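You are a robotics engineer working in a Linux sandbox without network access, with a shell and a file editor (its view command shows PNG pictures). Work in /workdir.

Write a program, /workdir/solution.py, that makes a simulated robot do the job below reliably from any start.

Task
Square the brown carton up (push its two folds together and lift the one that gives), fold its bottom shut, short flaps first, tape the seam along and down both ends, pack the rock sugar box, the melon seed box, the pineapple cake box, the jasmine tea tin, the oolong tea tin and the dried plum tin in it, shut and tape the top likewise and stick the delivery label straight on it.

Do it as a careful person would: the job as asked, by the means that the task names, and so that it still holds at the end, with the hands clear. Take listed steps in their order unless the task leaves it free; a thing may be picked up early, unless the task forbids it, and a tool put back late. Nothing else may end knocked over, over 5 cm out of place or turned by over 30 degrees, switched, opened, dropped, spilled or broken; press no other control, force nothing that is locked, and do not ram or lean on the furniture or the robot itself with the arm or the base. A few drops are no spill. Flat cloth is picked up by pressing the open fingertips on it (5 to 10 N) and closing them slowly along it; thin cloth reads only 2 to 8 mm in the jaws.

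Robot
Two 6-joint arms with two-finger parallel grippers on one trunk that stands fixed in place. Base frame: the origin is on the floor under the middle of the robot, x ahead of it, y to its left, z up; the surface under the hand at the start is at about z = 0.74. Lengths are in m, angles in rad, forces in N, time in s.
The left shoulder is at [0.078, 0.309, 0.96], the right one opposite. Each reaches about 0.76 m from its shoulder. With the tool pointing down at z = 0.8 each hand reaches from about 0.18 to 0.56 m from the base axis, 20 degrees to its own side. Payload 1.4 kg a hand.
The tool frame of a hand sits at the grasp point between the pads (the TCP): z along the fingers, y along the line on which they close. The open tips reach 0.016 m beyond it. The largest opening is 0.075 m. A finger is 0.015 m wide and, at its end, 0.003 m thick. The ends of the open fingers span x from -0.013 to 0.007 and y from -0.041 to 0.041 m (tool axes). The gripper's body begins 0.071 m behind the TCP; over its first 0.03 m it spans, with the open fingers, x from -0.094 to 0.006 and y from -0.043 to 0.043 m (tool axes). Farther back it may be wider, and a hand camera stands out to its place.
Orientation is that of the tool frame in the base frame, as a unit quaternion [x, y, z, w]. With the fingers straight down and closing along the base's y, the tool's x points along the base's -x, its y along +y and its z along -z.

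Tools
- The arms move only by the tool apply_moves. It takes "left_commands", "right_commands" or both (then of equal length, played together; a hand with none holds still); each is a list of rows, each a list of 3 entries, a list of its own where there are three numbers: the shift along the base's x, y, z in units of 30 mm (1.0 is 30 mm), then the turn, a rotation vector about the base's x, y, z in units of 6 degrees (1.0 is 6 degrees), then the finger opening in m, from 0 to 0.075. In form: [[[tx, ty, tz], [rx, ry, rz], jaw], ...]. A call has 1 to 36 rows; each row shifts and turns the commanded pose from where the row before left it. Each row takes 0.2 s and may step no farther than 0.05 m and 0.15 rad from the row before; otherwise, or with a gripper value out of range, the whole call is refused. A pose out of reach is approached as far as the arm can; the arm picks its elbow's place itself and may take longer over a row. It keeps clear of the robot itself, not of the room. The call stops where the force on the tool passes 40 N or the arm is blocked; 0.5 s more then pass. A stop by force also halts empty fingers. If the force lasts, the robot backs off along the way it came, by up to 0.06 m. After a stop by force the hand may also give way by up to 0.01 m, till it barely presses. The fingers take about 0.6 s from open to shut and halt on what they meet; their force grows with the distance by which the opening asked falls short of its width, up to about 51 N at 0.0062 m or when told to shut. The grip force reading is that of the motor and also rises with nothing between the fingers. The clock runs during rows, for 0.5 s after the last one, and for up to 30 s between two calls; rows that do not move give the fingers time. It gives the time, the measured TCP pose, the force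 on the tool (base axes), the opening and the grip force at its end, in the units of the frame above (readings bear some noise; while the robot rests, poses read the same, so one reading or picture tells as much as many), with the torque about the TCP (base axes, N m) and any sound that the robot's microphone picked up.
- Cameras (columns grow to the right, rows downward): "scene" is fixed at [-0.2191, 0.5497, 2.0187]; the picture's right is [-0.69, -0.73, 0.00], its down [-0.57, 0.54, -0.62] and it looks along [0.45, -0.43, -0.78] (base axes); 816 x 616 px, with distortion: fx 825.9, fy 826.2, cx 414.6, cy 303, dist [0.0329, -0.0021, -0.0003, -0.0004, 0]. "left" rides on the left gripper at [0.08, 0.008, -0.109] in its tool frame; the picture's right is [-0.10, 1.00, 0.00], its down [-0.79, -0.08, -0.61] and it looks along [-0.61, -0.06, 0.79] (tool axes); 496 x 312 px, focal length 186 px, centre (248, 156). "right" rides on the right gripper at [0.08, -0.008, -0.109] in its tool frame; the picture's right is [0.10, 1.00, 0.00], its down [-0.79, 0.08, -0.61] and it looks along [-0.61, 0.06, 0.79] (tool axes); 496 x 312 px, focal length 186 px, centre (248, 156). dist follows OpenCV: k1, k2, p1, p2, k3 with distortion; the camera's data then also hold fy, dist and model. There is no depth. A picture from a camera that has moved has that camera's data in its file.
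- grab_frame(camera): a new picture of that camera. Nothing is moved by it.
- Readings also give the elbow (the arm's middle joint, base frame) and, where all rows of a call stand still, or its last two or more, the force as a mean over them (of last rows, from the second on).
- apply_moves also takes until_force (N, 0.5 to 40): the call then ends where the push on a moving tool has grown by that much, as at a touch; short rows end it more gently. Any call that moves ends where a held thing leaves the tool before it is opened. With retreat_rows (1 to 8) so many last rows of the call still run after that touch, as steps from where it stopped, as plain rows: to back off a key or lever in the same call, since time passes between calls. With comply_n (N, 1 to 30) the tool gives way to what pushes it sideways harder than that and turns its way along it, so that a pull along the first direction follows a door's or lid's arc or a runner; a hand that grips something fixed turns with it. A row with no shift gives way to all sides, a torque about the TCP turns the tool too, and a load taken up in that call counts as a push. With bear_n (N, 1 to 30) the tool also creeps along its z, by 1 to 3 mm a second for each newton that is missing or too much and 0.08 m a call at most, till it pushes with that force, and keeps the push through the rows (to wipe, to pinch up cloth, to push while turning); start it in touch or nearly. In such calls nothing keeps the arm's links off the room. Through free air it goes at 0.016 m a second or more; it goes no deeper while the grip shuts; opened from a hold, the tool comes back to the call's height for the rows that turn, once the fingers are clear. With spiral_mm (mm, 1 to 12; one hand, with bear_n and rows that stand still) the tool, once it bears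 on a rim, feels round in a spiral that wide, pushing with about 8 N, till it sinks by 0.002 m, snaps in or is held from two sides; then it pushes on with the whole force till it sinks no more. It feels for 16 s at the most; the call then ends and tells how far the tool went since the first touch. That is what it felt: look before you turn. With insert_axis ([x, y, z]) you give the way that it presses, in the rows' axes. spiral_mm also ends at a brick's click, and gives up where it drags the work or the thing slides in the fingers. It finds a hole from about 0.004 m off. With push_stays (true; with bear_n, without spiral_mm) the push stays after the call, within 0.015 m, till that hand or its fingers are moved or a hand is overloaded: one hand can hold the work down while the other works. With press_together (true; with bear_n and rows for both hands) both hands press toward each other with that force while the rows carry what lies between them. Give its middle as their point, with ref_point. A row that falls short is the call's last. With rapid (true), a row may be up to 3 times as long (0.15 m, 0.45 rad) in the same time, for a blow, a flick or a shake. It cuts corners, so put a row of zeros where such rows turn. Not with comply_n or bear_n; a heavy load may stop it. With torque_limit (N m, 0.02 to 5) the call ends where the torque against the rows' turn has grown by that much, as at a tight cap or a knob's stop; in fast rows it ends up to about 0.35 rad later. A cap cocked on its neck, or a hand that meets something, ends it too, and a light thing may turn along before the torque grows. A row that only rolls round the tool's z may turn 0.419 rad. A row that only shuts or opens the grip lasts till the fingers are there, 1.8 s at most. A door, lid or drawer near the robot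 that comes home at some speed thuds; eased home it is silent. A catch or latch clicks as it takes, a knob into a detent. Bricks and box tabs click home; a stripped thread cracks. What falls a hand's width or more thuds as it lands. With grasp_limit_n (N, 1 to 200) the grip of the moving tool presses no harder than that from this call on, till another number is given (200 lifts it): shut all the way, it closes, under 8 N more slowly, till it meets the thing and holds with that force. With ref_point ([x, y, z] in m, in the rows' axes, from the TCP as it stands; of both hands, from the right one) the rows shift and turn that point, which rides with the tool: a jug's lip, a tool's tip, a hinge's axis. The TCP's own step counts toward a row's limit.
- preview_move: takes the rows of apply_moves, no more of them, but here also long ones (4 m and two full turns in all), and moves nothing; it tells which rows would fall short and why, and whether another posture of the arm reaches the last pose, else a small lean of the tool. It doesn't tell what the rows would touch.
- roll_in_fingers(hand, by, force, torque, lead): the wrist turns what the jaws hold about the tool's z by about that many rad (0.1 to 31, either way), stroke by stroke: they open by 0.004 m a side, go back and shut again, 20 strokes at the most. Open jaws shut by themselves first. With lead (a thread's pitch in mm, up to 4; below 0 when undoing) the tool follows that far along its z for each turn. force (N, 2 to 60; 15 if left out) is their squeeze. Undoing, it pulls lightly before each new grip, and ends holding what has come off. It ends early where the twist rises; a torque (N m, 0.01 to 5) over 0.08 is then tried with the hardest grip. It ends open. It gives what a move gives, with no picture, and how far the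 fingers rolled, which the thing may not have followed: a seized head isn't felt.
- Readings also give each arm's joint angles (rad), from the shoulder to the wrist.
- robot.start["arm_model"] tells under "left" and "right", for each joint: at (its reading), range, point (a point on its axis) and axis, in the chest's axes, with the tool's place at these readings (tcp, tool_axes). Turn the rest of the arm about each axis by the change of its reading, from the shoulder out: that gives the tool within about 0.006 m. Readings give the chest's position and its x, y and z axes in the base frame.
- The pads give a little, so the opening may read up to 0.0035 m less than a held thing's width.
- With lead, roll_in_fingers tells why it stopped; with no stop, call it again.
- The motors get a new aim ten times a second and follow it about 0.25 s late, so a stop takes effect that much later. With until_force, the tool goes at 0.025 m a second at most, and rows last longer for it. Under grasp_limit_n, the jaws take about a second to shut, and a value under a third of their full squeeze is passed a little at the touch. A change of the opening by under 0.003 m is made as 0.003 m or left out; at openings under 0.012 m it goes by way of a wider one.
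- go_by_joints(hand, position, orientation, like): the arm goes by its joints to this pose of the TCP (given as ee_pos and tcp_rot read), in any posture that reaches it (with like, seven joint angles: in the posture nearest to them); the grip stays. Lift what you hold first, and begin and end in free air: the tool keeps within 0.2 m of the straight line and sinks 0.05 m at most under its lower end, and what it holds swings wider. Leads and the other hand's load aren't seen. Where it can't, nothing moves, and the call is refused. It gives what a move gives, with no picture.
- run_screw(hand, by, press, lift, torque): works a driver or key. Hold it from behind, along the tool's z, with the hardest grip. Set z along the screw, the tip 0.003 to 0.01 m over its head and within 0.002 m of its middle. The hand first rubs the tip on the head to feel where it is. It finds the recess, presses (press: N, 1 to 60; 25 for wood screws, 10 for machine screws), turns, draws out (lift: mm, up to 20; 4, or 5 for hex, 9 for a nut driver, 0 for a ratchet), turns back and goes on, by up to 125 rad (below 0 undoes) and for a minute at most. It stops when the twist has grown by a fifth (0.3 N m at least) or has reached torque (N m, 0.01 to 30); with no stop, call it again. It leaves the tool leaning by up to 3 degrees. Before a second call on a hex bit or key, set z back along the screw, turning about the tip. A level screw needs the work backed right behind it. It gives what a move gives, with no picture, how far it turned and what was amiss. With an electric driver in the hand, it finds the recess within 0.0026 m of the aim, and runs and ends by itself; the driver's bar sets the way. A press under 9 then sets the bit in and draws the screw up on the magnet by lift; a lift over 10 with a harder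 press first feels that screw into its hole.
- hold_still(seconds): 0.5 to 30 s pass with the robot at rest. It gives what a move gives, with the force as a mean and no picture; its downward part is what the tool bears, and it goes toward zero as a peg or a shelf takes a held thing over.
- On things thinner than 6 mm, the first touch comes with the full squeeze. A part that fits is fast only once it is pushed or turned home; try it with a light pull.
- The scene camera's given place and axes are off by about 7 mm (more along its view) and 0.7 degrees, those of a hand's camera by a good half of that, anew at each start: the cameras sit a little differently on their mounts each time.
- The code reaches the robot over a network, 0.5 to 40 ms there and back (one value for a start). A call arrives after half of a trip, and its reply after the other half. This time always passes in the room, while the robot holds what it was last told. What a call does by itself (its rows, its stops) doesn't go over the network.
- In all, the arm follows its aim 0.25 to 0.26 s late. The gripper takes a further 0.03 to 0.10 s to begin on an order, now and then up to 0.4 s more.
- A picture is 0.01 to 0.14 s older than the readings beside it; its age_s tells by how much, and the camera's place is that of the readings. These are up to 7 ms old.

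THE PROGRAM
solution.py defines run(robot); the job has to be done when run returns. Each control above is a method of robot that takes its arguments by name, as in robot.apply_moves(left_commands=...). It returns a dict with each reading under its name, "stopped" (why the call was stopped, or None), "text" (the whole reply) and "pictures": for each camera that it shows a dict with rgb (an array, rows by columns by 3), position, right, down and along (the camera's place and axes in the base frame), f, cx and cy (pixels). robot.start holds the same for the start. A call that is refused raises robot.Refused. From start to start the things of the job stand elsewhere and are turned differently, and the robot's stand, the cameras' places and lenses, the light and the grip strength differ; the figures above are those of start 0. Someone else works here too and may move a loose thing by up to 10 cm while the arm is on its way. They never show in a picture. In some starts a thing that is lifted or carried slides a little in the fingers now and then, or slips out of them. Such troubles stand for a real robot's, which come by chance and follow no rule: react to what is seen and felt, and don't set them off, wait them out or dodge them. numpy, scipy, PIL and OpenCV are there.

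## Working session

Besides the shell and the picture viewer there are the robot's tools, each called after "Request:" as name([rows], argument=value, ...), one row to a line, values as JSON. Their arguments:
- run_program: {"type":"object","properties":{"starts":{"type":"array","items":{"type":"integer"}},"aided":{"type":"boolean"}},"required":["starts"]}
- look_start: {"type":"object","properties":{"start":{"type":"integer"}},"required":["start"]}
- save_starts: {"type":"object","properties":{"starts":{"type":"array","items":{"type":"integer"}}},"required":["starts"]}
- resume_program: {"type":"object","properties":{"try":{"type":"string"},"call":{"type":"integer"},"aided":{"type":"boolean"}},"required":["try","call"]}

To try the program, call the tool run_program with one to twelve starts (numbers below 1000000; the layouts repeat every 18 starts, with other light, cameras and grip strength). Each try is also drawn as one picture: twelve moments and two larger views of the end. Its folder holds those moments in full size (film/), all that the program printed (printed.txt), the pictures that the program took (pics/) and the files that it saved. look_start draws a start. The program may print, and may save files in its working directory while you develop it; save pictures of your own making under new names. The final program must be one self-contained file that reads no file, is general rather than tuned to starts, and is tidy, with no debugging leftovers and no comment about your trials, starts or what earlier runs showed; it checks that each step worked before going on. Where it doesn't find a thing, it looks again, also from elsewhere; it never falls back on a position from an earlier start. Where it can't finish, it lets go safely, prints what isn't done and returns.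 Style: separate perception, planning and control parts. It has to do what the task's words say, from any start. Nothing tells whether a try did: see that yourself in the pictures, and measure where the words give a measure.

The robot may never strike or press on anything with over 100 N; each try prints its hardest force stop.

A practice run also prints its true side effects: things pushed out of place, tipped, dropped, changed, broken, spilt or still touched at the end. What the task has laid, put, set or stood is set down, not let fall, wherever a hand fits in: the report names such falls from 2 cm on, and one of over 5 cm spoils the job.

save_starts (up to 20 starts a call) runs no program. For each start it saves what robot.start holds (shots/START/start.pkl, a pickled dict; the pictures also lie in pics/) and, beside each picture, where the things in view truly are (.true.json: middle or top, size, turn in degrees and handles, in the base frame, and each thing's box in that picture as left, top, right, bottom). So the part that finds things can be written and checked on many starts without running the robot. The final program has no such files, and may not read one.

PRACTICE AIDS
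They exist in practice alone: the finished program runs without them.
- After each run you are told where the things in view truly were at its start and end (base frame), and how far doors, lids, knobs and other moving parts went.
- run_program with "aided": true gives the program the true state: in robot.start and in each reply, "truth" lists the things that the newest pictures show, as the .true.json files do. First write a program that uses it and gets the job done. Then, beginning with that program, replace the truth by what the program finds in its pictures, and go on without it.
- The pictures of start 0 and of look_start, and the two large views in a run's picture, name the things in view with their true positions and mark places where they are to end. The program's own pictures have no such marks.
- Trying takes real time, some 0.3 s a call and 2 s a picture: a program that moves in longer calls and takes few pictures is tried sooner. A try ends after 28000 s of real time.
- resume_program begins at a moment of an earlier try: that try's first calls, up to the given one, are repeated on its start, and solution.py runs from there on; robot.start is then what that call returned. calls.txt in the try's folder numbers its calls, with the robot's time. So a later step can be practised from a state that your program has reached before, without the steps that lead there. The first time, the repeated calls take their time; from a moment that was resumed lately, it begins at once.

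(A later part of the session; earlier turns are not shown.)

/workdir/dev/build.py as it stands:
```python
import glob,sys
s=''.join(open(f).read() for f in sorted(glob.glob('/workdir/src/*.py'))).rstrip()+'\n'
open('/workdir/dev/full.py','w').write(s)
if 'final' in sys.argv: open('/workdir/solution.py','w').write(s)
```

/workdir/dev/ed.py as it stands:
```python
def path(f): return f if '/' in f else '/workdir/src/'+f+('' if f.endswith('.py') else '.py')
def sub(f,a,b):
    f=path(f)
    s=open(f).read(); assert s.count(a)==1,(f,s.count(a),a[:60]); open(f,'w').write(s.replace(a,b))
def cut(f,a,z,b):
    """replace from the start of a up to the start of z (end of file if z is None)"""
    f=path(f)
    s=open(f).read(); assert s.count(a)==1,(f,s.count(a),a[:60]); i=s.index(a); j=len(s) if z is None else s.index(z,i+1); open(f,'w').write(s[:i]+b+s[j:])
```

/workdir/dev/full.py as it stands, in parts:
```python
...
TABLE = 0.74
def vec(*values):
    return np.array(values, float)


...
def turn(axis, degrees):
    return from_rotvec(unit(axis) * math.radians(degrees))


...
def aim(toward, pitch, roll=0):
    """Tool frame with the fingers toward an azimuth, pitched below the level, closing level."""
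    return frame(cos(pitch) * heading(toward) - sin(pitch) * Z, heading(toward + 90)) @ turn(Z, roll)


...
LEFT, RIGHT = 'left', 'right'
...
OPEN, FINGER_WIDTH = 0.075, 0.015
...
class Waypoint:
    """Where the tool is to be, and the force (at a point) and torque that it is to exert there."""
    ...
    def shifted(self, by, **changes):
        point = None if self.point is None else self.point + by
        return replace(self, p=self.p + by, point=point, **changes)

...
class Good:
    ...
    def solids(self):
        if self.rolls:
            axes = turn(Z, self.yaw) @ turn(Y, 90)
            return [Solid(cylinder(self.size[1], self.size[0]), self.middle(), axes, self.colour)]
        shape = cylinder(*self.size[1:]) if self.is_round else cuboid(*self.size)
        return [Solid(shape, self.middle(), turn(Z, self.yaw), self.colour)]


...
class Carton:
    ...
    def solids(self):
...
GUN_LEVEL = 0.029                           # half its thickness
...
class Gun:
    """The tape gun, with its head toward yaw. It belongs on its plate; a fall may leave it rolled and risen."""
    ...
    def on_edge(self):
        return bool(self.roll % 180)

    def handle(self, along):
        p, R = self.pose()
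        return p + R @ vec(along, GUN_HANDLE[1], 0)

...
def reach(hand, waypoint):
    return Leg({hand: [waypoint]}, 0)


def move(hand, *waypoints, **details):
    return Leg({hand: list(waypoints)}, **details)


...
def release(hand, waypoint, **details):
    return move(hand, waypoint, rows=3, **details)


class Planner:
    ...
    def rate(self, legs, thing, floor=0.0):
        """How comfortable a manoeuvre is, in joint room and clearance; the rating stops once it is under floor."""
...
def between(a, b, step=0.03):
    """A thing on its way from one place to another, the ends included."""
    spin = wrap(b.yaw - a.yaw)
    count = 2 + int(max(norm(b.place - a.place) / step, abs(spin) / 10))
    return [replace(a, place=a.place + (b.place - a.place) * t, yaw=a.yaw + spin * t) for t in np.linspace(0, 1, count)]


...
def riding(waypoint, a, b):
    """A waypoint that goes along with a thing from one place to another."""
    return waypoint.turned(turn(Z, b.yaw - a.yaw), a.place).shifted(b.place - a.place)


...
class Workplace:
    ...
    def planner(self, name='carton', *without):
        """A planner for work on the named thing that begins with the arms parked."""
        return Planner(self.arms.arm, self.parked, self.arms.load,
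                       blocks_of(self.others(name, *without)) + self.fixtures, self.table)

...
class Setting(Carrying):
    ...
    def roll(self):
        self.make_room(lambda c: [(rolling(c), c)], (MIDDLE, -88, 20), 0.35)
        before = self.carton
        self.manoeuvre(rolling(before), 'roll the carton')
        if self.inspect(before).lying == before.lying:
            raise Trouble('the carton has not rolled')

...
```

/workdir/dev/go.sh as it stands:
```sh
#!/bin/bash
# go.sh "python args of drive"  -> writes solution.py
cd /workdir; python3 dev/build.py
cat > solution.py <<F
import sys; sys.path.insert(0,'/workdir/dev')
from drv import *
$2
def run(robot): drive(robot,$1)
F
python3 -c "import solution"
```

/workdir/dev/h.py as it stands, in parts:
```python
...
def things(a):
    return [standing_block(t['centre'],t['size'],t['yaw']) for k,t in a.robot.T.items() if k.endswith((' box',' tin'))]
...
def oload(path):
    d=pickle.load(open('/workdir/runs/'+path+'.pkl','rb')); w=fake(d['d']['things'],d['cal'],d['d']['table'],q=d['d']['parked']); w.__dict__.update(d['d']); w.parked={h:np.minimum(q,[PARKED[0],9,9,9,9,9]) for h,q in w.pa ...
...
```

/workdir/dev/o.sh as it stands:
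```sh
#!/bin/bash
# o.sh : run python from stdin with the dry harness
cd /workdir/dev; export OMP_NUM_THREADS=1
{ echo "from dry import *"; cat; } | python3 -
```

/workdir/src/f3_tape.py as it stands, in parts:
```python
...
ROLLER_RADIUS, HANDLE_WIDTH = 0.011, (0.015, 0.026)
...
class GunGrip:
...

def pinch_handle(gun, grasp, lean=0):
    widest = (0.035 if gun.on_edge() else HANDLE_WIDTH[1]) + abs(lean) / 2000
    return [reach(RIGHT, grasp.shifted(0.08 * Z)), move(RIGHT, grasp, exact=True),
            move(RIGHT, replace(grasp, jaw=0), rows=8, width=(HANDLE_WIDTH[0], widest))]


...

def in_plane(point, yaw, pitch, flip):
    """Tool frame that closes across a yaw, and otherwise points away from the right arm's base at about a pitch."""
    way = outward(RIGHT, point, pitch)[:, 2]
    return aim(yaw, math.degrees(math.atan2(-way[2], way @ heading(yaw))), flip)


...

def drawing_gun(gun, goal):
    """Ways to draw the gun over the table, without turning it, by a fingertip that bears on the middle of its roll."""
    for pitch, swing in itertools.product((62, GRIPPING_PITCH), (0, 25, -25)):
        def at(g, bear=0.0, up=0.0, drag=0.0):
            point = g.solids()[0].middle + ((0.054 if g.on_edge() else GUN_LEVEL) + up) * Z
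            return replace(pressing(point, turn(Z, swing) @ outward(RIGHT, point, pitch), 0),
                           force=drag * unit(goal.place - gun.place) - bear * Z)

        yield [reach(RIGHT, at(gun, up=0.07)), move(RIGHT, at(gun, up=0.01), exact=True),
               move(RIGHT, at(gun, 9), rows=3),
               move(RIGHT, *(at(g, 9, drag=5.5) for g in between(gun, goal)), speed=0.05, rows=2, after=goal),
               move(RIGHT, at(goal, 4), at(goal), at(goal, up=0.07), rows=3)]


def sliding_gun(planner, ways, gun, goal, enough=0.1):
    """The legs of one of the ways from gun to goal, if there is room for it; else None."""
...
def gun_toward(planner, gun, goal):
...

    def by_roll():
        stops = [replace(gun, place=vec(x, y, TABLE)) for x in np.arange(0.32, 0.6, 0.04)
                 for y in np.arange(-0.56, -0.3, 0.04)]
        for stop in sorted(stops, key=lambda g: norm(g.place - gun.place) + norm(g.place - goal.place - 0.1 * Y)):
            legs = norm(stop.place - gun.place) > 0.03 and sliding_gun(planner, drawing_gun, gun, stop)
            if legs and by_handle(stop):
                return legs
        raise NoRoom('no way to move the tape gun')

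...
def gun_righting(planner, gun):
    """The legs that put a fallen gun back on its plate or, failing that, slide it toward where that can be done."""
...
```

View /workdir/v/a.png

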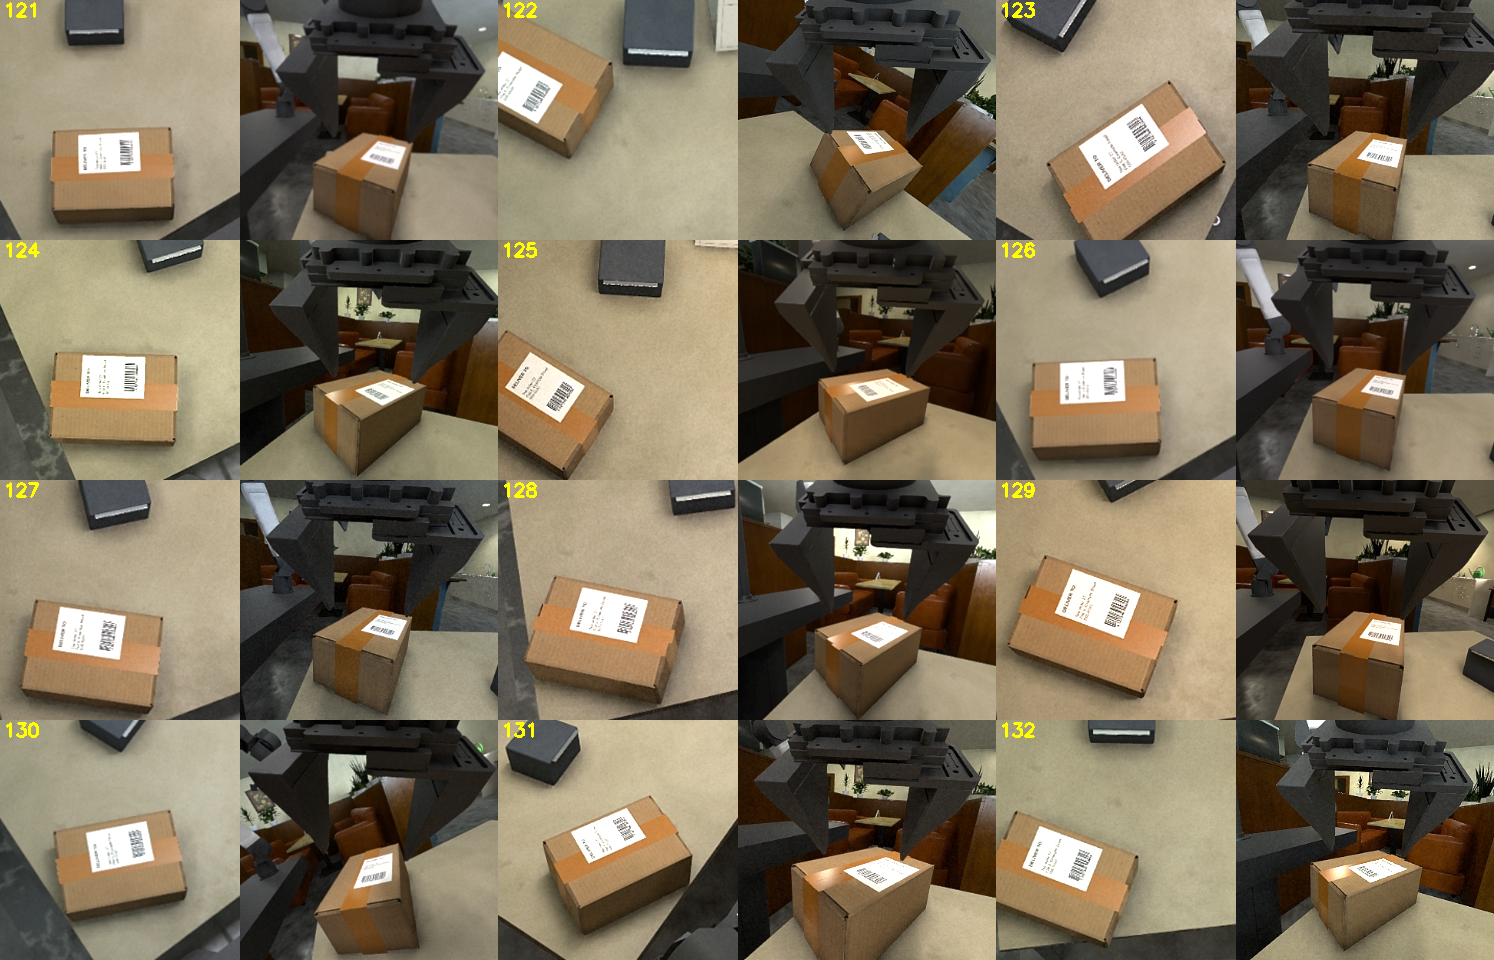

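```bash
cd /workdir; grep -n "" runs/134_start124/log.txt | awk -F: '{print}' | sed -n '/7 fold_short/,$p' | cut -c1-210 | head -50; echo; sed -n '/^7 fold_short/,/^8 /p' runs/134_start129/log.txt | cut -c1-200 | head -30;  sed -n '/^5 /,/^6 /p' runs/134_start128/log.txt | cut -c1-200 | head -30
```

```text
90:7 fold_short_flaps call 783 cpu 2 [486 -98 792] y-86 t90 sh90 B 90 90 90 90 T 87 56 1 -0
91:   3 [ 512 -185  793] y-54 t90 sh90 B 90 90 90 90 T 87 56 1 0 r e[ 1 -1 -3] F[ 1 -1  0]
92:   saw [ 386 -281  793] y-54 sh91 82 55 0 0 | true [ 512 -185  792] y-53 t90 sh90 B 90 90 90 90 T 87 56 1 0
93:   5 [ 512 -185  792] y-53 t90 sh90 B 90 90 90 90 T 87 95 -0 0 r e[ 4 -4 -2] F[ 0  1 -2]
94:   6 [ 512 -185  792] y-53 t90 sh90 B 90 90 90 90 T 87 95 -0 0 l e[3 0 4] F[ 0  0 -2]
95:   7 [ 513 -185  792] y-54 t90 sh90 B 90 90 90 90 T 87 95 9 0 l e[3 0 3] F[ 0  0 -3]
96:   8 [ 512 -185  792] y-54 t90 sh90 B 90 90 90 90 T 87 95 19 0 l e[ 2 -1  4] F[-1  1 -2]
97:   9 [ 513 -185  792] y-54 t90 sh90 B 90 90 90 90 T 87 95 34 0 l e[ 1 -2  3] F[ 2 -1 -4]
98:   10 [ 513 -185  792] y-54 t90 sh90 B 90 90 90 90 T 87 95 49 0 l e[ 0 -2  1] F[ 1  2 -4]
99:   11 [ 513 -185  792] y-54 t90 sh90 B 90 90 90 90 T 88 95 64 0 l e[-1 -4  0] F[ 0  2 -4]
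100:   12 [ 513 -185  792] y-54 t90 sh90 B 90 90 90 90 T 89 95 79 0 l e[ 0 -3 -2] F[-1  1 -2]
101:   13 [ 513 -185  792] y-54 t90 sh90 B 90 90 90 90 T 87 95 51 0 l e[ 2 -3  4] F[-1  2  0]
102:   15 [ 513 -185  792] y-54 t90 sh90 B 90 90 90 90 T 87 95 46 0 l e[ 2 -2  1] F[0 0 1]
103:   saw [ 387 -277  793] y-54 sh90 80 88 0 46 | true [ 513 -185  792] y-54 t90 sh90 B 90 90 90 90 T 87 86 45 0
104:   4 [ 512 -185  792] y-54 t90 sh90 B 90 90 90 90 T 87 86 44 0 l e[1 0 3] F[ 1  0 -2]
105:   5 [ 512 -185  792] y-54 t90 sh90 B 90 90 90 90 T 87 86 44 9 l e[ 1 -1  4] F[ 1  0 -2]
106:   6 [ 512 -185  792] y-54 t90 sh90 B 90 90 90 90 T 87 86 44 19 l e[2 0 3] F[ 0  0 -1]
107:   7 [ 513 -185  792] y-54 t90 sh90 B 90 90 90 90 T 87 86 44 34 l e[3 1 2] F[ 0 -2 -2]
108:   8 [ 513 -185  792] y-54 t90 sh90 B 90 90 90 90 T 87 87 44 49 l e[4 1 1] F[ 0 -3 -4]
109:   9 [ 513 -185  792] y-54 t90 sh90 B 90 90 90 90 T 88 88 44 64 l e[ 5  1 -1] F[-1  0 -1]
110:   10 [ 512 -185  792] y-54 t90 sh90 B 90 90 90 90 T 89 89 44 79 l e[ 5  1 -2] F[ 0  0 -2]
111:   11 [ 513 -186  792] y-54 t90 sh90 B 90 90 90 90 T 87 87 44 50 l e[4 0 2] F[-2  2  0]
112:   13 [ 513 -186  792] y-54 t90 sh90 B 90 90 90 90 T 87 86 44 44 l e[ 2 -2  1] F[0 1 1]
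113:   saw [ 388 -277  793] y-53 sh90 86 86 42 45 | true [ 513 -186  792] y-54 t90 sh90 B 90 90 90 90 T 87 86 44 44
114:   3 [ 464 -127  792] y-49 t90 sh90 B 90 90 90 90 T 87 86 44 44 l e[ 4 -4 15] F[ 2 -2 -1] r e[ 0  2 -5] F[-4  7 -1]
115:   saw [ 346 -229  793] y-49 sh90 85 85 43 45 | true [ 464 -127  792] y-49 t90 sh90 B 90 90 90 90 T 87 86 44 44
116:   3 [530  62 792] y-37 t90 sh90 B 90 90 90 90 T 87 86 44 44 l e[ 5 -2 11] F[ 3 -3  1] r e[-2  2 -5] F[-4  6 -1]
117:   saw [434 -66 793] y-37 sh91 78 86 43 43 | true [529  62 792] y-37 t90 sh90 B 90 90 90 90 T 87 86 44 44
118:   3 [529  62 792] y-37 t90 sh90 B 90 90 90 90 T 87 86 44 44 r e[ 3 -2 -2] F[ 2 -2 -1]
119:   4 [530  62 792] y-37 t90 sh90 B 90 90 90 90 T 89 89 85 85 l e[-5  5 -2] F[ 0  1 -9]
120:   5 [530  62 792] y-37 t90 sh90 B 90 90 90 90 T 90 90 90 90 l e[-4  5 -6] F[ -1   2 -10] r e[  2  -2 -12] F[2 0 0]
121:   at leg 7 of 18 [528  63 792] y-38 t90 sh90 B 90 90 90 90 T 90 90 90 90 [ 28. -43. -48.] 0.0218
122:Trying again: the right hand is not where it should be.
123:   recover at call 889 [528  63 792] y-38 t90 sh90 B 90 90 90 90 T 90 90 90 90
124:   saw [432 -61 793] y-38 sh90 85 86 77 85 | true [528  63 792] y-38 t90 sh90 B 90 90 90 90 T 90 90 90 90
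125:   3 [528  63 792] y-38 t90 sh90 B 90 90 90 90 T 90 90 90 90 r e[ 4 -3 -2] F[ 2 -3  0]
126:   4 [528  63 792] y-38 t90 sh90 B 90 90 90 90 T 90 90 90 90 l e[-7  6 -7] F[ 0  1 -9]
127:   at leg 7 of 18 [527  62 792] y-39 t90 sh90 B 90 90 90 90 T 90 90 90 90 [ 30. -45. -47.] 0.0218
128:Trying again: the right hand is not where it should be.
129:   recover at call 951 [527  62 792] y-39 t90 sh90 B 90 90 90 90 T 90 90 90 90
130:   saw [427 -60 793] y-39 sh90 85 86 77 85 | true [526  62 792] y-39 t90 sh90 B 90 90 90 90 T 90 90 90 90
131:   3 [526  62 792] y-39 t90 sh90 B 90 90 90 90 T 90 90 90 90 r e[ 4 -4 -1] F[ 2 -1  0]
132:   4 [526  62 792] y-39 t90 sh90 B 90 90 90 90 T 90 90 90 90 l e[-6  4 -6] F[ -1   0 -10]
133:   10 [526  62 792] y-39 t90 sh90 B 90 90 90 90 T 90 90 90 90 r e[ 6 -6 -4] F[-1 -2 -5]
134:   saw [426 -60 793] y-39 sh89 90 90 90 90 | true [526  62 792] y-39 t90 sh90 B 90 90 90 90 T 90 90 90 90
135:8 tape call 1044 cpu 249 [526  62 792] y-39 t90 sh90 B 90 90 90 90 T 90 90 90 90
136:   3 [526  62 792] y-39 t90 sh90 B 90 90 90 90 T 90 90 90 90 r e[ 1 -1 -1] F[0 0 0]
137:9 put_gun_home call 1063 cpu 1 [526  62 792] y-39 t90 sh90 B 90 90 90 90 T 90 90 90 90
138:   3 [513  24 792] y-78 t90 sh90 B 90 90 90 90 T 90 90 90 90 l e[ 1 -6  6] F[ 2 -5  1] r e[ 1  2 -4] F[-3  6  0]
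139:   saw [360 -12 793] y-77 sh90 90 90 90 90 | true [513  23 792] y-78 t90 sh90 B 90 90 90 90 T 90 90 90 90

7 fold_short_flaps call 702 cpu 2 [ 481 -104  792] y-85 t90 sh92 B 90 90 90 90 T 92 47 1 -0
   3 [ 547 -190  792] y-54 t90 sh92 B 90 90 90 90 T 92 47 1 -0 l e[ 4 -1  8] F[ 6 -8 -2] r e[-4  4  5] F[-2  5  0]
   saw [ 420 -281  793] y-54 sh89 91 47 0 0 | true [ 547 -190  792] y-54 t90 sh92 B 90 90 90 90 T 92 47 1 -0
   5 [ 545 -190  792] y-54 t90 sh92 B 90 90 90 90 T 92 87 0 -0 r e[-4  4  5] F[ 1 -1 -2]
   6 [ 545 -190  792] y-54 t90 sh92 B 90 90 90 90 T 92 87 0 -0 l e[-3  2 -1] F[-1 -1 -2]
   7 [ 547 -191  792] y-54 t90 sh92 B 90 90 90 90 T 92 87 10 -0 l e[-1  1 -1] F[ 1 -2 -4]
   8 [ 546 -191  792] y-54 t90 sh92 B 90 90 90 90 T 92 87 20 -0 l e[-2  1 -2] F[ 2 -2 -4]
   9 [ 546 -191  792] y-54 t90 sh92 B 90 90 90 90 T 92 88 35 -0 l e[-3  0 -1] F[ 1 -2 -3]
   10 [ 547 -191  792] y-54 t90 sh92 B 90 90 90 90 T 92 88 49 -0 l e[-3 -1 -2] F[-2  3 -3]
   11 [ 546 -191  792] y-54 t90 sh92 B 90 90 90 90 T 92 89 65 -0 l e[-3 -1 -2] F[ 0  0 -3]
   12 [ 546 -191  792] y-54 t90 sh92 B 90 90 90 90 T 92 89 80 -0 l e[-3 -1 -4] F[ 0 -1 -4]
   13 [ 546 -192  792] y-54 t90 sh92 B 90 90 90 90 T 92 90 51 -0 l e[-2 -1  0] F[ 1 -2 -2]
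   15 [ 546 -192  792] y-54 t90 sh92 B 90 90 90 90 T 92 90 47 -0 l e[-3 -2 -3] F[0 1 0]
   saw [ 421 -284  793] y-53 sh89 88 87 0 46 | true [ 546 -192  792] y-54 t90 sh92 B 90 90 90 90 T 92 88 46 -0
   4 [ 543 -191  792] y-53 t90 sh92 B 90 90 90 90 T 92 88 46 -0 l e[-4 -1  0] F[ 0  1 -5]
   5 [ 543 -191  792] y-53 t90 sh92 B 90 90 90 90 T 92 88 46 9 l e[-4 -1  1] F[-1  2 -1]
   6 [ 543 -191  793] y-53 t90 sh92 B 90 90 90 90 T 92 88 46 18 l e[-3  0  1] F[ 0  0 -2]
   7 [ 543 -191  792] y-53 t90 sh92 B 90 90 90 90 T 92 88 46 34 l e[-3  1 -1] F[ 0  1 -2]
   8 [ 543 -191  792] y-53 t90 sh92 B 90 90 90 90 T 92 88 46 48 l e[-2  1  0] F[ 1  0 -2]
   9 [ 543 -190  792] y-53 t90 sh92 B 90 90 90 90 T 92 88 46 64 l e[-2  1 -2] F[-1  0 -5]
   10 [ 543 -190  792] y-53 t90 sh92 B 90 90 90 90 T 92 88 46 79 l e[-1  1 -2] F[ 0 -1 -3]
   11 [ 544 -191  792] y-53 t90 sh92 B 90 90 90 90 T 92 88 46 50 l e[-1  0  1] F[ 1 -1  0]
   13 [ 544 -191  792] y-53 t90 sh92 B 90 90 90 90 T 92 88 46 46 l e[-5 -2 -4] F[0 1 1]
   saw [ 419 -284  793] y-53 sh88 86 86 44 47 | true [ 544 -191  792] y-53 t90 sh92 B 90 90 90 90 T 92 88 46 46
   3 [513 -83 792] y-50 t90 sh92 B 90 90 90 90 T 92 88 46 46 l e[ 1 -5 14] F[ 4 -4 -1] r e[-2  4  4] F[-6  6  0]
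   saw [ 391 -183  793] y-50 sh88 86 85 45 46 | true [513 -83 792] y-50 t90 sh92 B 90 90 90 90 T 92 88 46 46
   3 [513 -83 792] y-50 t90 sh92 B 90 90 90 90 T 92 88 46 46 r e[-1  1  0] F[-1  1  1]
   at leg 0 of 18 [513 -83 792] y-50 t90 sh92 B 90 90 90 90 T 92 88 46 46 [ 43. -95. -21.] 0.0
Trying again: stopped in row 31 (right hand): the held thing left the tool.
   recover at call 785 [513 -83 792] y-50 t90 sh92 B 90 90 90 90 T 92 88 46 46
5 turn_over call 503 cpu 3 [ 436 -140  792] y-88 t90 sh92 B 90 90 90 90 T 0 0 1 1
   3 [ 427 -122  793] y-12 t90 sh92 B 90 90 90 90 T 0 0 0 1 l e[-1  2  5] F[ 1 -3  1]
   saw [ 387 -267  793] y-12 sh87 0 0 0 0 | true [ 427 -122  792] y-12 t90 sh92 B 90 90 90 90 T 0 0 0 1
   at leg 0 of 1 [ 427 -122  792] y-12 t90 sh92 B 90 90 90 90 T -2 0 0 1 [ 0. -2. -3.] 0.0201
Trying again: stopped in row 7 (right hand): the held thing left the tool.
   recover at call 627 [ 427 -122  792] y-12 t90 sh92 B 90 90 90 90 T -2 0 0 1
   saw [ 387 -267  793] y-12 sh87 0 0 0 0 | true [ 427 -122  792] y-12 t90 sh92 B 90 90 90 90 T -2 0 0 1
Trying again: no way to pack the pineapple cake box.
   recover at call 694 [ 427 -122  792] y-12 t90 sh92 B 90 90 90 90 T -2 0 0 1
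   saw [ 387 -267  793] y-12 sh87 0 0 0 0 | true [ 427 -122  792] y-12 t90 sh92 B 90 90 90 90 T -2 0 0 1
   saw [ 387 -267  793] y-12 sh87 0 0 0 0 | true [ 427 -122  792] y-12 t90 sh92 B 90 90 90 90 T -2 0 0 1
6 pack call 755 cpu 12 [ 427 -122  792] y-12 t90 sh92 B 90 90 90 90 T -2 0 0 1
```

```bash
cd /workdir; grep -h -B1 -E "left the tool|does not hold" runs/1[0-9][0-9]_start*/log.txt | grep "at leg" | awk '{print $3" of "$5}' | sort | uniq -c | sort -rn; grep -l "fell\|thud" runs/1[23][0-9]_start*/log.txt | head; cat dev/xj.py | cut -c1-200 | head -60
```

```text
      6 0 of 18
      4 0 of 3
      3 0 of 5
      3 0 of 1
      2 0 of 17
      1 1 of 11
from drv import *
def first(w,a):
    w.manoeuvre(folding_short(w.carton,RIGHT,135),'x'); w.inspect()
def jam(side,at=(2,4,5,6)):
  def exp(w,a):
    c=w.carton; legs=w.planner().choose(folding_short(c,side,135),c)[0]
    w.perform(legs[:7]); w.shots=[]; ims=[]
    def shot(tag):
        r=a.picture(side); s=a.picture(SCENE); o=a.picture(OTHER[side])
        v=w.eyes.calibration.view(Shot(SCENE,View.of(s),None)); m=v.project(c.top()[None])[0].astype(int)
        im=np.pad(s['rgb'],((200,200),(200,200),(0,0)))[m[1]+200-104:m[1]+200+104,m[0]+200-150:m[0]+200+150]
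        ims.append(np.hstack([r['rgb'][::-1,::-1],o['rgb'][::-1,::-1],cv2.resize(im,(450,312))])); print(tag,tstate(w))
    try:
      for i,x in enumerate(legs[7].chains[side]+legs[8].chains[side][:2]):
        a.go(side,x,rows=4); e=a.tip(side)-x.point; F=a.force(side)
        print(i,'tip',np.round((a.tip(side)-c.hinge(side)[0])@c.axes()*1e3),'e',np.round(e@c.axes()*1e3),'F',np.round(F@c.axes()),'other F',np.round(a.force(OTHER[side])@c.axes()))
        if i in at: shot(i)
    finally: cv2.imwrite('sheet.png',np.vstack(ims)[:,:,::-1])
  return exp

def lab(w,a):
    feeder=w.find('feeder',RIGHT); w.park()
    print('feeder',feeder,[ (k,v['centre'],v['yaw']) for k,v in a.robot.T.items() if 'label' in k])
    legs=w.planner('feeder','carton').choose(taking_label(feeder,RIGHT,-90),feeder,0)[0]
    call=a._call
    def cl(m,**k):
        r=call(m,**k); print('  ',m,len(k.get('right_commands',[])),'q',np.round(a.joints(RIGHT),2),'F',np.round(r['right_ft_force']),'tip',np.round(a.tip(RIGHT)*1e3),'w',r['right_width'],r['stopped']
    a._call=cl
    for i,leg in enumerate(legs):
        print(i,np.round(leg.chains[RIGHT][-1].point*1e3))
        try: w.perform([leg])
        except Trouble as e: print(e)
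        if i>=2: w.eyes.look(RIGHT)
    a._call=call

def drops(w,a):
    """drop the gun on its way to the carton, several times"""
    import os
    s=int(os.getcwd().split('start')[-1]); rng=np.random.default_rng(s); left=[0.95,0.75,0.55,0.99]; rng.shuffle(left); left=left[:3]
    play=a._play
    def g():
        t=a.robot.T['red tape gun']; return f"true {np.round(np.array(t['centre'])*1e3).astype(int)} y{t['yaw']:.0f} t{t['tilt']} hz{t['handles'][0][2]:.3f}"
    def p(paths):
        path=paths.get(RIGHT,[])
        if w.gun_taken and len(path)>25 and len(paths)==1 and left:
            k=int(left.pop()*len(path)); last=path[k-1]
            try: play({RIGHT:path[:k]+[(last[0],last[1],0.06)]*4+[last]*4})
            except Trouble as e: print('G   drop:',e)
            print('G dropped at',k,'of',len(path),'call',a.robot.n); raise Slipped('dropped')
        play(paths)
    a._play=p; find=w.find
    def f(n,*x,**k):
        r=find(n,*x,**k)
        if n=='gun' and w.gun_fell: print(f'G  saw {np.round(r.pose()[0]*1e3).astype(int)} y{wrap(r.yaw):.0f} roll {r.roll:.0f} rise {r.rise:.0f} |',g(),'call',a.robot.n)
        return r
    w.find=f
    try: w.attempt(w.tape,tries=7)
    finally: del w.find; del a._play

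def gtrue(a):
```

```bash
cd /workdir; sed -n '/^def gtrue/,$p' dev/xj.py | cut -c1-220; tail -12 runs/128_start102/log.txt | cut -c1-200; ls runs/128_start102/*.pkl; grep -h "^G  saw" runs/12[0-9]_start*/log.txt runs/13[0-9]_start*/log.txt | grep -v "roll 0 " | cut -c1-150 | head -30
```

```text
def gtrue(a):
    t=a.robot.T['red tape gun']; return f"true {np.round(np.array(t['centre'])*1e3).astype(int)} y{t['yaw']:.0f} t{t['tilt']} hz{t['handles'][0][2]:.3f}"
def right(w,a):
    find=w.find
    def f(n,*x,**k):
        r=find(n,*x,**k)
        if n=='gun': print(f'G  saw {np.round(r.pose()[0]*1e3).astype(int)} y{wrap(r.yaw):.0f} roll {r.roll:.0f} rise {r.rise:.0f} |',gtrue(a),'call',a.robot.n)
        return r
    w.find=f; perf=w.perform
    def p(legs,*n):
        for l in legs:
            if l.after: print('G plan',len(legs),np.round(l.after.place[:2],3),round(wrap(l.after.yaw)),l.after.roll)
        perf(legs,*n)
        if len(legs)>6: w.eyes.look(SCENE)
    w.perform=p
    try: w.attempt(w.put_gun_home,tries=2)
    finally: del w.find; w.perform=perf
def hang(w,a):
    g=w.find('gun',RIGHT,fallen=True); w.park()
    for goal in (vec(0.48,-0.48,TABLE),vec(0.42,-0.46,TABLE)):
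        w.perform(sliding_gun(w.planner('gun'),drawing_gun,g,replace(g,place=goal),0.01),'gun'); w.park(RIGHT); g=w.find('gun',RIGHT); w.park()
    w.perform(sliding_gun(w.planner('gun'),nudging_gun,g,replace(g,place=vec(0.39,-0.47,TABLE),yaw=172),0.01),'gun'); w.park(RIGHT); g=w.find('gun',RIGHT); w.park()
    legs=w.planner('gun').choose(flipping_gun(g),g)[0]; up=legs[3].chains[RIGHT][:7]
    def show(tag):
        w.eyes.look(SCENE); t=a.robot.T['red tape gun']; p,R=a.pose(RIGHT)
        print('G',tag,gtrue(a),'pivot-origin %.3f'%norm(p-t['centre']),'tcp',np.round(p,3),'z',np.round(R[:,2],2),'w',a.width(RIGHT),a.reply['right_gripper_force'])
    a.limit_grip(RIGHT,24); w.perform([replace(l,width=None) for l in legs[:3]],'gun'); show('pinched')
    w.perform([move(RIGHT,*up[:5],speed=0.07,rows=2)]); show('60')
    w.perform([move(RIGHT,*up[5:],up[-1].shifted(0.02*Z),speed=0.07,rows=2)]); show('up')
    for f in (16,11,7,4):
        a.limit_grip(RIGHT,f); w.perform([move(RIGHT,up[-1].shifted(0.025*Z),up[-1].shifted(0.02*Z),rows=4)]); show(f)
   recover at call 307 [ 384 -186  866] y-45 t90 sh90 B 90 91 47 46 T 0 -0 -0 2
   saw [ 382 -187  866] y-46 sh90 88 85 45 45 | true [ 384 -186  866] y-45 t90 sh90 B 90 91 47 46 T 0 -0 -0 2
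G  saw [ 643 -398  791] y161 roll -91 rise 18 | true [ 646 -399  792] y161 t90 hz0.779 call 318
Trying again: no way to move the tape gun.
   recover at call 319 [ 384 -186  866] y-45 t90 sh90 B 90 91 47 46 T 0 -0 -0 2
   saw [ 383 -187  866] y-46 sh90 89 79 46 45 | true [ 384 -186  866] y-45 t90 sh90 B 90 91 47 46 T 0 -0 -0 2
G  saw [ 643 -398  791] y161 roll -91 rise 19 | true [ 646 -399  792] y161 t90 hz0.779 call 330
Trying again: no way to move the tape gun.
   recover at call 331 [ 384 -186  866] y-45 t90 sh90 B 90 91 47 46 T 0 -0 -0 2
   saw [ 382 -187  866] y-46 sh90 88 81 46 45 | true [ 384 -186  866] y-45 t90 sh90 B 90 91 47 46 T 0 -0 -0 2
G  saw [ 643 -398  791] y161 roll -91 rise 18 | true [ 646 -399  792] y161 t90 hz0.779 call 342
TROUBLE in drops no way to move the tape gun | by_roll:2161 < gun_toward:2163 < gun_righting:2177 < right_gun:3187 < put_gun_home:3194 < tape:3250 call 343
runs/128_start102/cal.pkl
runs/128_start102/fold_short_flaps.pkl
runs/128_start102/square_up.pkl
runs/128_start102/stand_up.pkl
runs/128_start102/survey.pkl
runs/128_start102/trouble.pkl
runs/128_start102/views.pkl
G  saw [ 644 -399  791] y161 roll -92 rise 19 | true [ 646 -399  792] y161 t90 hz0.779 call 274
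G  saw [ 643 -399  791] y161 roll -91 rise 19 | true [ 646 -399  792] y161 t90 hz0.779 call 282
G  saw [ 643 -398  791] y161 roll -92 rise 19 | true [ 646 -399  792] y161 t90 hz0.779 call 294
G  saw [ 643 -398  791] y161 roll -92 rise 18 | true [ 646 -399  792] y161 t90 hz0.779 call 306
G  saw [ 643 -398  791] y161 roll -91 rise 18 | true [ 646 -399  792] y161 t90 hz0.779 call 318
G  saw [ 643 -398  791] y161 roll -91 rise 19 | true [ 646 -399  792] y161 t90 hz0.779 call 330
G  saw [ 643 -398  791] y161 roll -91 rise 18 | true [ 646 -399  792] y161 t90 hz0.779 call 342
G  saw [414 -32 841] y-130 roll -78 rise -47 | true [ 586 -495  767] y126 t176 hz0.761 call 548
```

```bash
cd /workdir; dev/go.sh "[right],'128_start102/trouble',verbose=0" "from xj import *"
```

```text
(no output)
```

Request:
resume_program(try="128_start102", call=343, aided=true)

```text
start 102: the program ran to its end; ended at 890 s after 32 calls; force stops 0; side effects: none; picture: runs/135_start102/film.png
truly, at the start (base frame, m): rock sugar box middle [0.392, 0.276, 0.758], turned 57.0 degrees; brown carton inside top [0.455, -0.052, 0.818], turned -85.0 degrees; melon seed box middle [0.502, 0.233, 0.759], turned 36.0 degrees; pineapple cake box middle [0.499, 0.132, 0.755], turned -41.0 degrees; jasmine tea tin middle [0.632, 0.176, 0.76], turned -52.0 degrees; oolong tea tin middle [0.77, 0.181, 0.76], turned 44.0 degrees; dried plum tin middle [0.687, 0.261, 0.757], turned -84.0 degrees; delivery label middle [0.74, 0.023, 0.815], turned -88.0 degrees; brown carton left bottom flap middle [0.412, -0.02, 0.748], turned to 0.0 degrees (shut 90.0, open 0.0); brown carton front bottom flap middle [0.411, -0.055, 0.742], turned to 0.0 degrees (shut 90.0, open 0.0);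 brown carton back bottom flap middle [0.423, -0.205, 0.751], turned to 0.0 degrees (shut 90.0, open 0.0); brown carton left wall middle [0.497, -0.013, 0.748], turned to 2.0 degrees (shut 90.0, open 0.0); brown carton back wall middle [0.512, -0.198, 0.751], turned to 178.0 degrees (shut 90.0, open 0.0); brown carton left top flap middle [0.582, -0.006, 0.748], turned to 0.0 degrees (shut 90.0, open 0.0); brown carton front top flap middle [0.588, -0.041, 0.742], turned to 0.0 degrees (shut 90.0, open 0.0); brown carton back top flap middle [0.6, -0.191, 0.751], turned to 0.0 degrees (shut 90.0, open 0.0)
truly, at the end (base frame, m): brown carton middle [0.384, -0.186, 0.866], turned -45.0 degrees; rock sugar box middle [0.392, 0.276, 0.758], turned 57.0 degrees; brown carton inside top [0.439, -0.132, 0.911], turned -45.0 degrees; melon seed box middle [0.502, 0.233, 0.759], turned 36.0 degrees; pineapple cake box middle [0.499, 0.132, 0.755], turned -41.0 degrees; jasmine tea tin middle [0.632, 0.176, 0.76], turned -52.0 degrees; oolong tea tin middle [0.77, 0.181, 0.76], turned 44.0 degrees; dried plum tin middle [0.687, 0.261, 0.757], turned -84.0 degrees; delivery label middle [0.74, 0.023, 0.815], turned -88.0 degrees; brown carton front top flap middle [0.384, -0.186, 0.778], turned to -0.2 degrees (shut 90.0, open 0.0); brown carton front bottom flap middle [0.404, -0.166, 0.943], turned to 46.7 degrees (shut 90.0, open 0.0); brown carton right top flap middle [0.517, -0.211, 0.782], turned to -0.0 degrees (shut 90.0, open 0.0); brown carton right wall middle [0.517, -0.211, 0.866], turned to 90.0 degrees (shut 90.0, open 0.0); brown carton right bottom flap middle [0.49, -0.184, 0.913], turned to 90.9 degrees (shut 90.0, open 0.0); brown carton left bottom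 flap middle [0.387, -0.079, 0.913], turned to 90.0 degrees (shut 90.0, open 0.0); brown carton left top flap middle [0.36, -0.052, 0.782], turned to 0.0 degrees (shut 90.0, open 0.0)
truly, parts that move: brown carton left bottom flap turns from 90 (shut) to 0 (open) degrees: 0 at the start, 0 to 150.5 on the way, 90 at the end; brown carton front bottom flap turns from 90 (shut) to 0 (open) degrees: 0 at the start, -2.4 to 80.3 on the way, 46.7 at the end; brown carton back bottom flap turns from 90 (shut) to 0 (open) degrees: 0 at the start, 0 to 78.7 on the way, 45.6 at the end; brown carton left wall turns from 90 (shut) to 0 (open) degrees: 2 at the start, 2 to 135 on the way, 90 at the end; brown carton back wall turns from 90 (shut) to 0 (open) degrees: 178 at the start, 45 to 178 on the way, 90 at the end; brown carton left top flap turns from 90 (shut) to 0 (open) degrees: 0 at the start, 0 to 0 on the way, 0 at the end; brown carton front top flap turns from 90 (shut) to 0 (open) degrees: 0 at the start, -4.8 to 0.3 on the way, -0.2 at the end; brown carton back top flap turns from 90 (shut) to 0 (open) degrees: 0 at the start, 0 to 3.4 on the way, 0.3 at the end
G  saw [ 643 -398  791] y161 roll -92 rise 18 | true [ 646 -399  792] y161 t90 hz0.779 call 346
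G plan 5 [ 0.44 -0.36] 161 -92.22559661771734
   at leg 3 of 5 [ 384 -186  866] y-45 t90 sh90 B 90 91 47 46 T 0 -0 -0 2 [-79.  12. -44.] 0.0
Trying again: the right hand is not where it should be.
   recover at call 352 [ 384 -186  866] y-45 t90 sh90 B 90 91 47 46 T 0 -0 -0 2
G  saw [ 652 -401  793] y162 roll -92 rise 15 | true [ 654 -402  794] y161 t90 hz0.786 call 361
G  saw [ 651 -401  793] y162 roll -90 rise 15 | true [ 654 -402  794] y161 t90 hz0.786 call 369
G plan 5 [ 0.44 -0.36] 162 -90.2771318890212
   at leg 3 of 5 [ 384 -186  866] y-45 t90 sh90 B 90 91 47 46 T 0 -0 -0 2 [-80.  13. -45.] 0.0
TROUBLE in right the right hand is not where it should be | perform:2879 < right_gun:3277 < put_gun_home:3284 call 375 recovered at [352]
```

```bash
cd /workdir; ls runs/135_start102/pics | tail -20 | tr '\n' ' '; python3 - <<'E'
import glob,cv2,numpy as np
fs=sorted(glob.glob('/workdir/runs/135_start102/pics/*.png'))
sc=[f for f in fs if 'scene' in f][-1]; r=[f for f in fs if 'right' in f][-2:]
a=cv2.imread(sc)[100:412,320:816]
cv2.imwrite('/workdir/v/a.png',np.hstack([a]+[cv2.imread(f)[::-1,::-1] for f in r]))
E
```

```text
392_right.json 392_right.png 393_scene.json 393_scene.png 405_scene.json 405_scene.png 407_right.json 407_right.png 408_scene.json 408_scene.png 411_right.json 411_right.png 412_scene.json 412_scene.png 415_right.json 415_right.png 416_scene.json 416_scene.png 
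```

View /workdir/v/a.png

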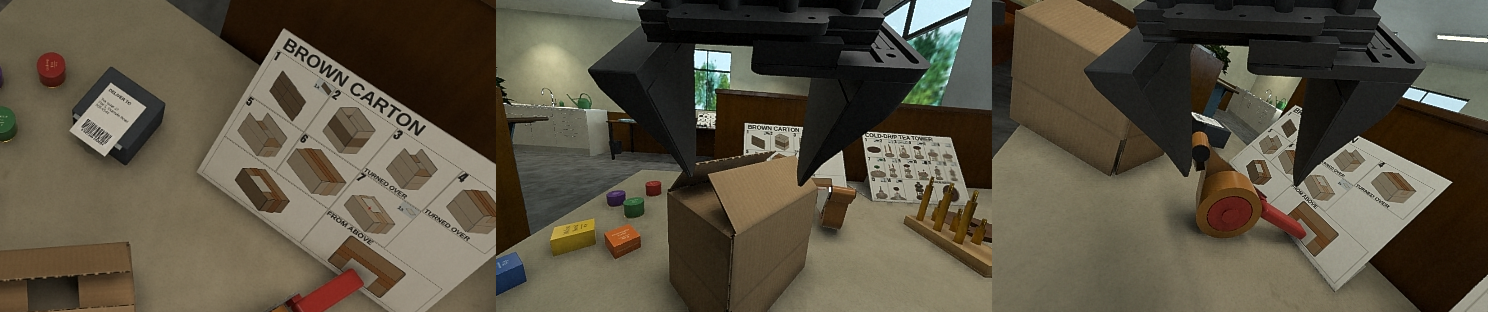

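```bash
cd /workdir/dev; python3 - <<'E'
from ed import *
cut('f3_tape.py','def pinch_handle(','def in_plane(','''def pinch_gun(grasp, width):
    return [reach(RIGHT, grasp.shifted(0.08 * Z)), move(RIGHT, grasp, exact=True),
            move(RIGHT, replace(grasp, jaw=0), rows=8, width=width)]


def pinch_handle(gun, grasp, lean=0):
    return pinch_gun(grasp, (HANDLE_WIDTH[0], (0.035 if gun.on_edge() else HANDLE_WIDTH[1]) + abs(lean) / 2000))


def pinched_slide(gun, goal, grasp):
    """The legs that slide the pinched gun to a goal and leave it there."""
    end, lift = riding(grasp, gun, goal), (2.5 if gun.on_edge() else 1) * Z
    return [move(RIGHT, *(replace(riding(grasp, gun, g), jaw=0, force=lift) for g in between(gun, goal)),
                 speed=0.05, rows=2, exact=True, after=goal),
            release(RIGHT, end), move(RIGHT, end.shifted(0.08 * Z))]


def nudging_gun(gun, goal):
    """Ways to slide the gun over the table by its handle. To get farther out, the hand leans over."""
    holds = ((60, -0.058), (46, -0.055), (75, -0.085), (60, -0.125),
             (90, -0.125), (105, -0.135), (125, -0.135), (140, -0.11))
    for lean, (pitch, hold), flip in itertools.product((0, 15, -15, 30, -30), holds, (0, 180)):
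        R = turn(Z, gun.yaw) @ turn(X, -lean) @ aim(0, pitch, flip)
        grasp = Waypoint(gun.handle(hold) + abs(lean) / 7000 * Z, R, 0.07 if gun.on_edge() else 0.05)
        yield pinch_handle(gun, grasp, lean) + pinched_slide(gun, goal, grasp)


''')
sub('f3_tape.py','''def drawing_gun(gun, goal):
''','''def wheeling_gun(gun, goal):
    """Ways to slide the gun on its edge by the two sides of its roll."""
    point = gun.solids()[0].middle + 0.025 * Z
    for pitch, flip in itertools.product((60, 50, 75, 40), (0, 180)):
        grasp = Waypoint(point, in_plane(point, gun.yaw, pitch, flip), OPEN)
        yield pinch_gun(grasp, (0.04, 0.068)) + pinched_slide(gun, goal, grasp)


def drawing_gun(gun, goal):
''')
sub('f3_tape.py','((0.054 if g.on_edge() else GUN_LEVEL) + up) * Z','(GUN_LEVEL + up) * Z')
sub('f3_tape.py','''    def by_roll():
''','''    def by_roll():
        ways = wheeling_gun if gun.on_edge() else drawing_gun
''')
sub('f3_tape.py','sliding_gun(planner, drawing_gun, gun, stop)','sliding_gun(planner, ways, gun, stop)')
E
python3 build.py; cd ..; timeout 500 dev/o.sh <<'E'
w=oload('128_start102/trouble')
g=Gun(vec(0.643,-0.398,TABLE),161,-91,18); w.things['gun']=g
P=w.planner('gun')
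for legs in wheeling_gun(g,replace(g,place=vec(0.48,-0.4,TABLE))): print(round(P.rate(legs,g,-9),2),end=' ')
t=time.time(); legs=gun_righting(P,g); print(len(legs),[l.after for l in legs if l.after],time.time()-t)
E
```

```text
-3.11 0.32 -3.13 0.11 -3.11 -1.49 -3.17 -0.53 6 [Gun(place=array([ 0.44, -0.36,  0.74]), yaw=161, roll=-91, rise=18)] 2.122206449508667
```

```bash
cd /workdir; dev/go.sh "[right],'128_start102/trouble',verbose=0" "from xj import *"
```

```text
(no output)
```

Request:
resume_program(try="128_start102", call=343, aided=true)

```text
start 102: the program ran to its end; ended at 1071 s after 126 calls; force stops 0; side effects: none; picture: runs/136_start102/film.png
truly, at the start (base frame, m): rock sugar box middle [0.392, 0.276, 0.758], turned 57.0 degrees; brown carton inside top [0.455, -0.052, 0.818], turned -85.0 degrees; melon seed box middle [0.502, 0.233, 0.759], turned 36.0 degrees; pineapple cake box middle [0.499, 0.132, 0.755], turned -41.0 degrees; jasmine tea tin middle [0.632, 0.176, 0.76], turned -52.0 degrees; oolong tea tin middle [0.77, 0.181, 0.76], turned 44.0 degrees; dried plum tin middle [0.687, 0.261, 0.757], turned -84.0 degrees; delivery label middle [0.74, 0.023, 0.815], turned -88.0 degrees; brown carton left bottom flap middle [0.412, -0.02, 0.748], turned to 0.0 degrees (shut 90.0, open 0.0); brown carton front bottom flap middle [0.411, -0.055, 0.742], turned to 0.0 degrees (shut 90.0, open 0.0); brown carton back bottom flap middle [0.423, -0.205, 0.751], turned to 0.0 degrees (shut 90.0, open 0.0); brown carton left wall middle [0.497, -0.013, 0.748], turned to 2.0 degrees (shut 90.0, open 0.0); brown carton back wall middle [0.512, -0.198, 0.751], turned to 178.0 degrees (shut 90.0, open 0.0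); brown carton left top flap middle [0.582, -0.006, 0.748], turned to 0.0 degrees (shut 90.0, open 0.0); brown carton front top flap middle [0.588, -0.041, 0.742], turned to 0.0 degrees (shut 90.0, open 0.0); brown carton back top flap middle [0.6, -0.191, 0.751], turned to 0.0 degrees (shut 90.0, open 0.0)
truly, at the end (base frame, m): brown carton middle [0.384, -0.186, 0.866], turned -45.0 degrees; rock sugar box middle [0.392, 0.276, 0.758], turned 57.0 degrees; brown carton inside top [0.439, -0.132, 0.911], turned -45.0 degrees; melon seed box middle [0.502, 0.233, 0.759], turned 36.0 degrees; pineapple cake box middle [0.499, 0.132, 0.755], turned -41.0 degrees; jasmine tea tin middle [0.632, 0.176, 0.76], turned -52.0 degrees; oolong tea tin middle [0.77, 0.181, 0.76], turned 44.0 degrees; dried plum tin middle [0.687, 0.261, 0.757], turned -84.0 degrees; delivery label middle [0.74, 0.023, 0.815], turned -88.0 degrees; long post middle [0.519, -0.671, 0.827], turned 90.0 degrees; long post middle [0.569, -0.671, 0.827], turned 90.0 degrees; long post middle [0.619, -0.671, 0.827], turned 90.0 degrees; post block middle [0.544, -0.695, 0.755], turned -90.0 degrees; red tape gun middle [0.606, -0.474, 0.769], turned 2.0 degrees; short post middle [0.569, -0.719, 0.791], turned 90.0 degrees; short post middle [0.619, -0.719, 0.791], turned 90.0 degrees
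truly, parts that move: brown carton left bottom flap turns from 90 (shut) to 0 (open) degrees: 0 at the start, 0 to 90 on the way, 90 at the end; brown carton front bottom flap turns from 90 (shut) to 0 (open) degrees: 0 at the start, 0 to 46.7 on the way, 46.7 at the end; brown carton back bottom flap turns from 90 (shut) to 0 (open) degrees: 0 at the start, 0 to 45.6 on the way, 45.6 at the end; brown carton left wall turns from 90 (shut) to 0 (open) degrees: 2 at the start, 2 to 2 on the way, 2 at the end; brown carton back wall turns from 90 (shut) to 0 (open) degrees: 178 at the start, 178 to 178 on the way, 178 at the end; brown carton left top flap turns from 90 (shut) to 0 (open) degrees: 0 at the start, 0 to 0 on the way, 0 at the end; brown carton front top flap turns from 90 (shut) to 0 (open) degrees: 0 at the start, -0.2 to 0 on the way, -0.2 at the end; brown carton back top flap turns from 90 (shut) to 0 (open) degrees: 0 at the start, 0 to 0 on the way, 0 at the end
G  saw [ 643 -398  791] y161 roll -91 rise 18 | true [ 646 -399  792] y161 t90 hz0.779 call 346
G plan 6 [ 0.44 -0.36] 161 -91.48256587020805
G  saw [ 440 -364  788] y162 roll -90 rise 21 | true [ 442 -364  789] y161 t90 hz0.772 call 358
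G plan 6 [ 0.42 -0.47] -180 -90.46024638058692
G  saw [ 419 -471  789] y180 roll -90 rise 22 | true [ 421 -472  789] y-180 t90 hz0.772 call 373
G plan 6 [ 0.419 -0.397] 158 0.0
G  saw [ 421 -418  769] y145 roll 0 rise 0 | true [ 422 -417  769] y146 t0 hz0.769 call 385
G plan 5 [ 0.4  -0.44] 145 0
G  saw [ 407 -424  769] y158 roll 0 rise 0 | true [ 408 -423  769] y158 t0 hz0.769 call 396
G plan 6 [ 0.446 -0.384] 127 0
G  saw [ 448 -380  769] y129 roll 0 rise 0 | true [ 450 -379  769] y129 t0 hz0.769 call 411
G plan 5 [ 0.4  -0.36] 129 0
G  saw [ 399 -354  769] y130 roll 0 rise 0 | true [ 401 -353  769] y130 t0 hz0.769 call 422
G plan 6 [ 0.439 -0.438] 105 0
G  saw [ 443 -429  769] y107 roll 0 rise 0 | true [ 446 -428  769] y107 t0 hz0.769 call 438
G plan 6 [ 0.553 -0.46 ] 34 0
G  saw [ 558 -465  769] y35 roll 0 rise 0 | true [ 561 -467  769] y35 t0 hz0.769 call 454
G plan 6 [ 0.601 -0.473] 2 0
G  saw [ 603 -472  769] y2 roll 0 rise 0 | true [ 606 -474  769] y2 t0 hz0.769 call 469
right  call 469 cpu 39 [ 384 -186  866] y-45 t90 sh90 B 90 91 47 46 T 0 -0 -0 2
DONE recovered at []
```

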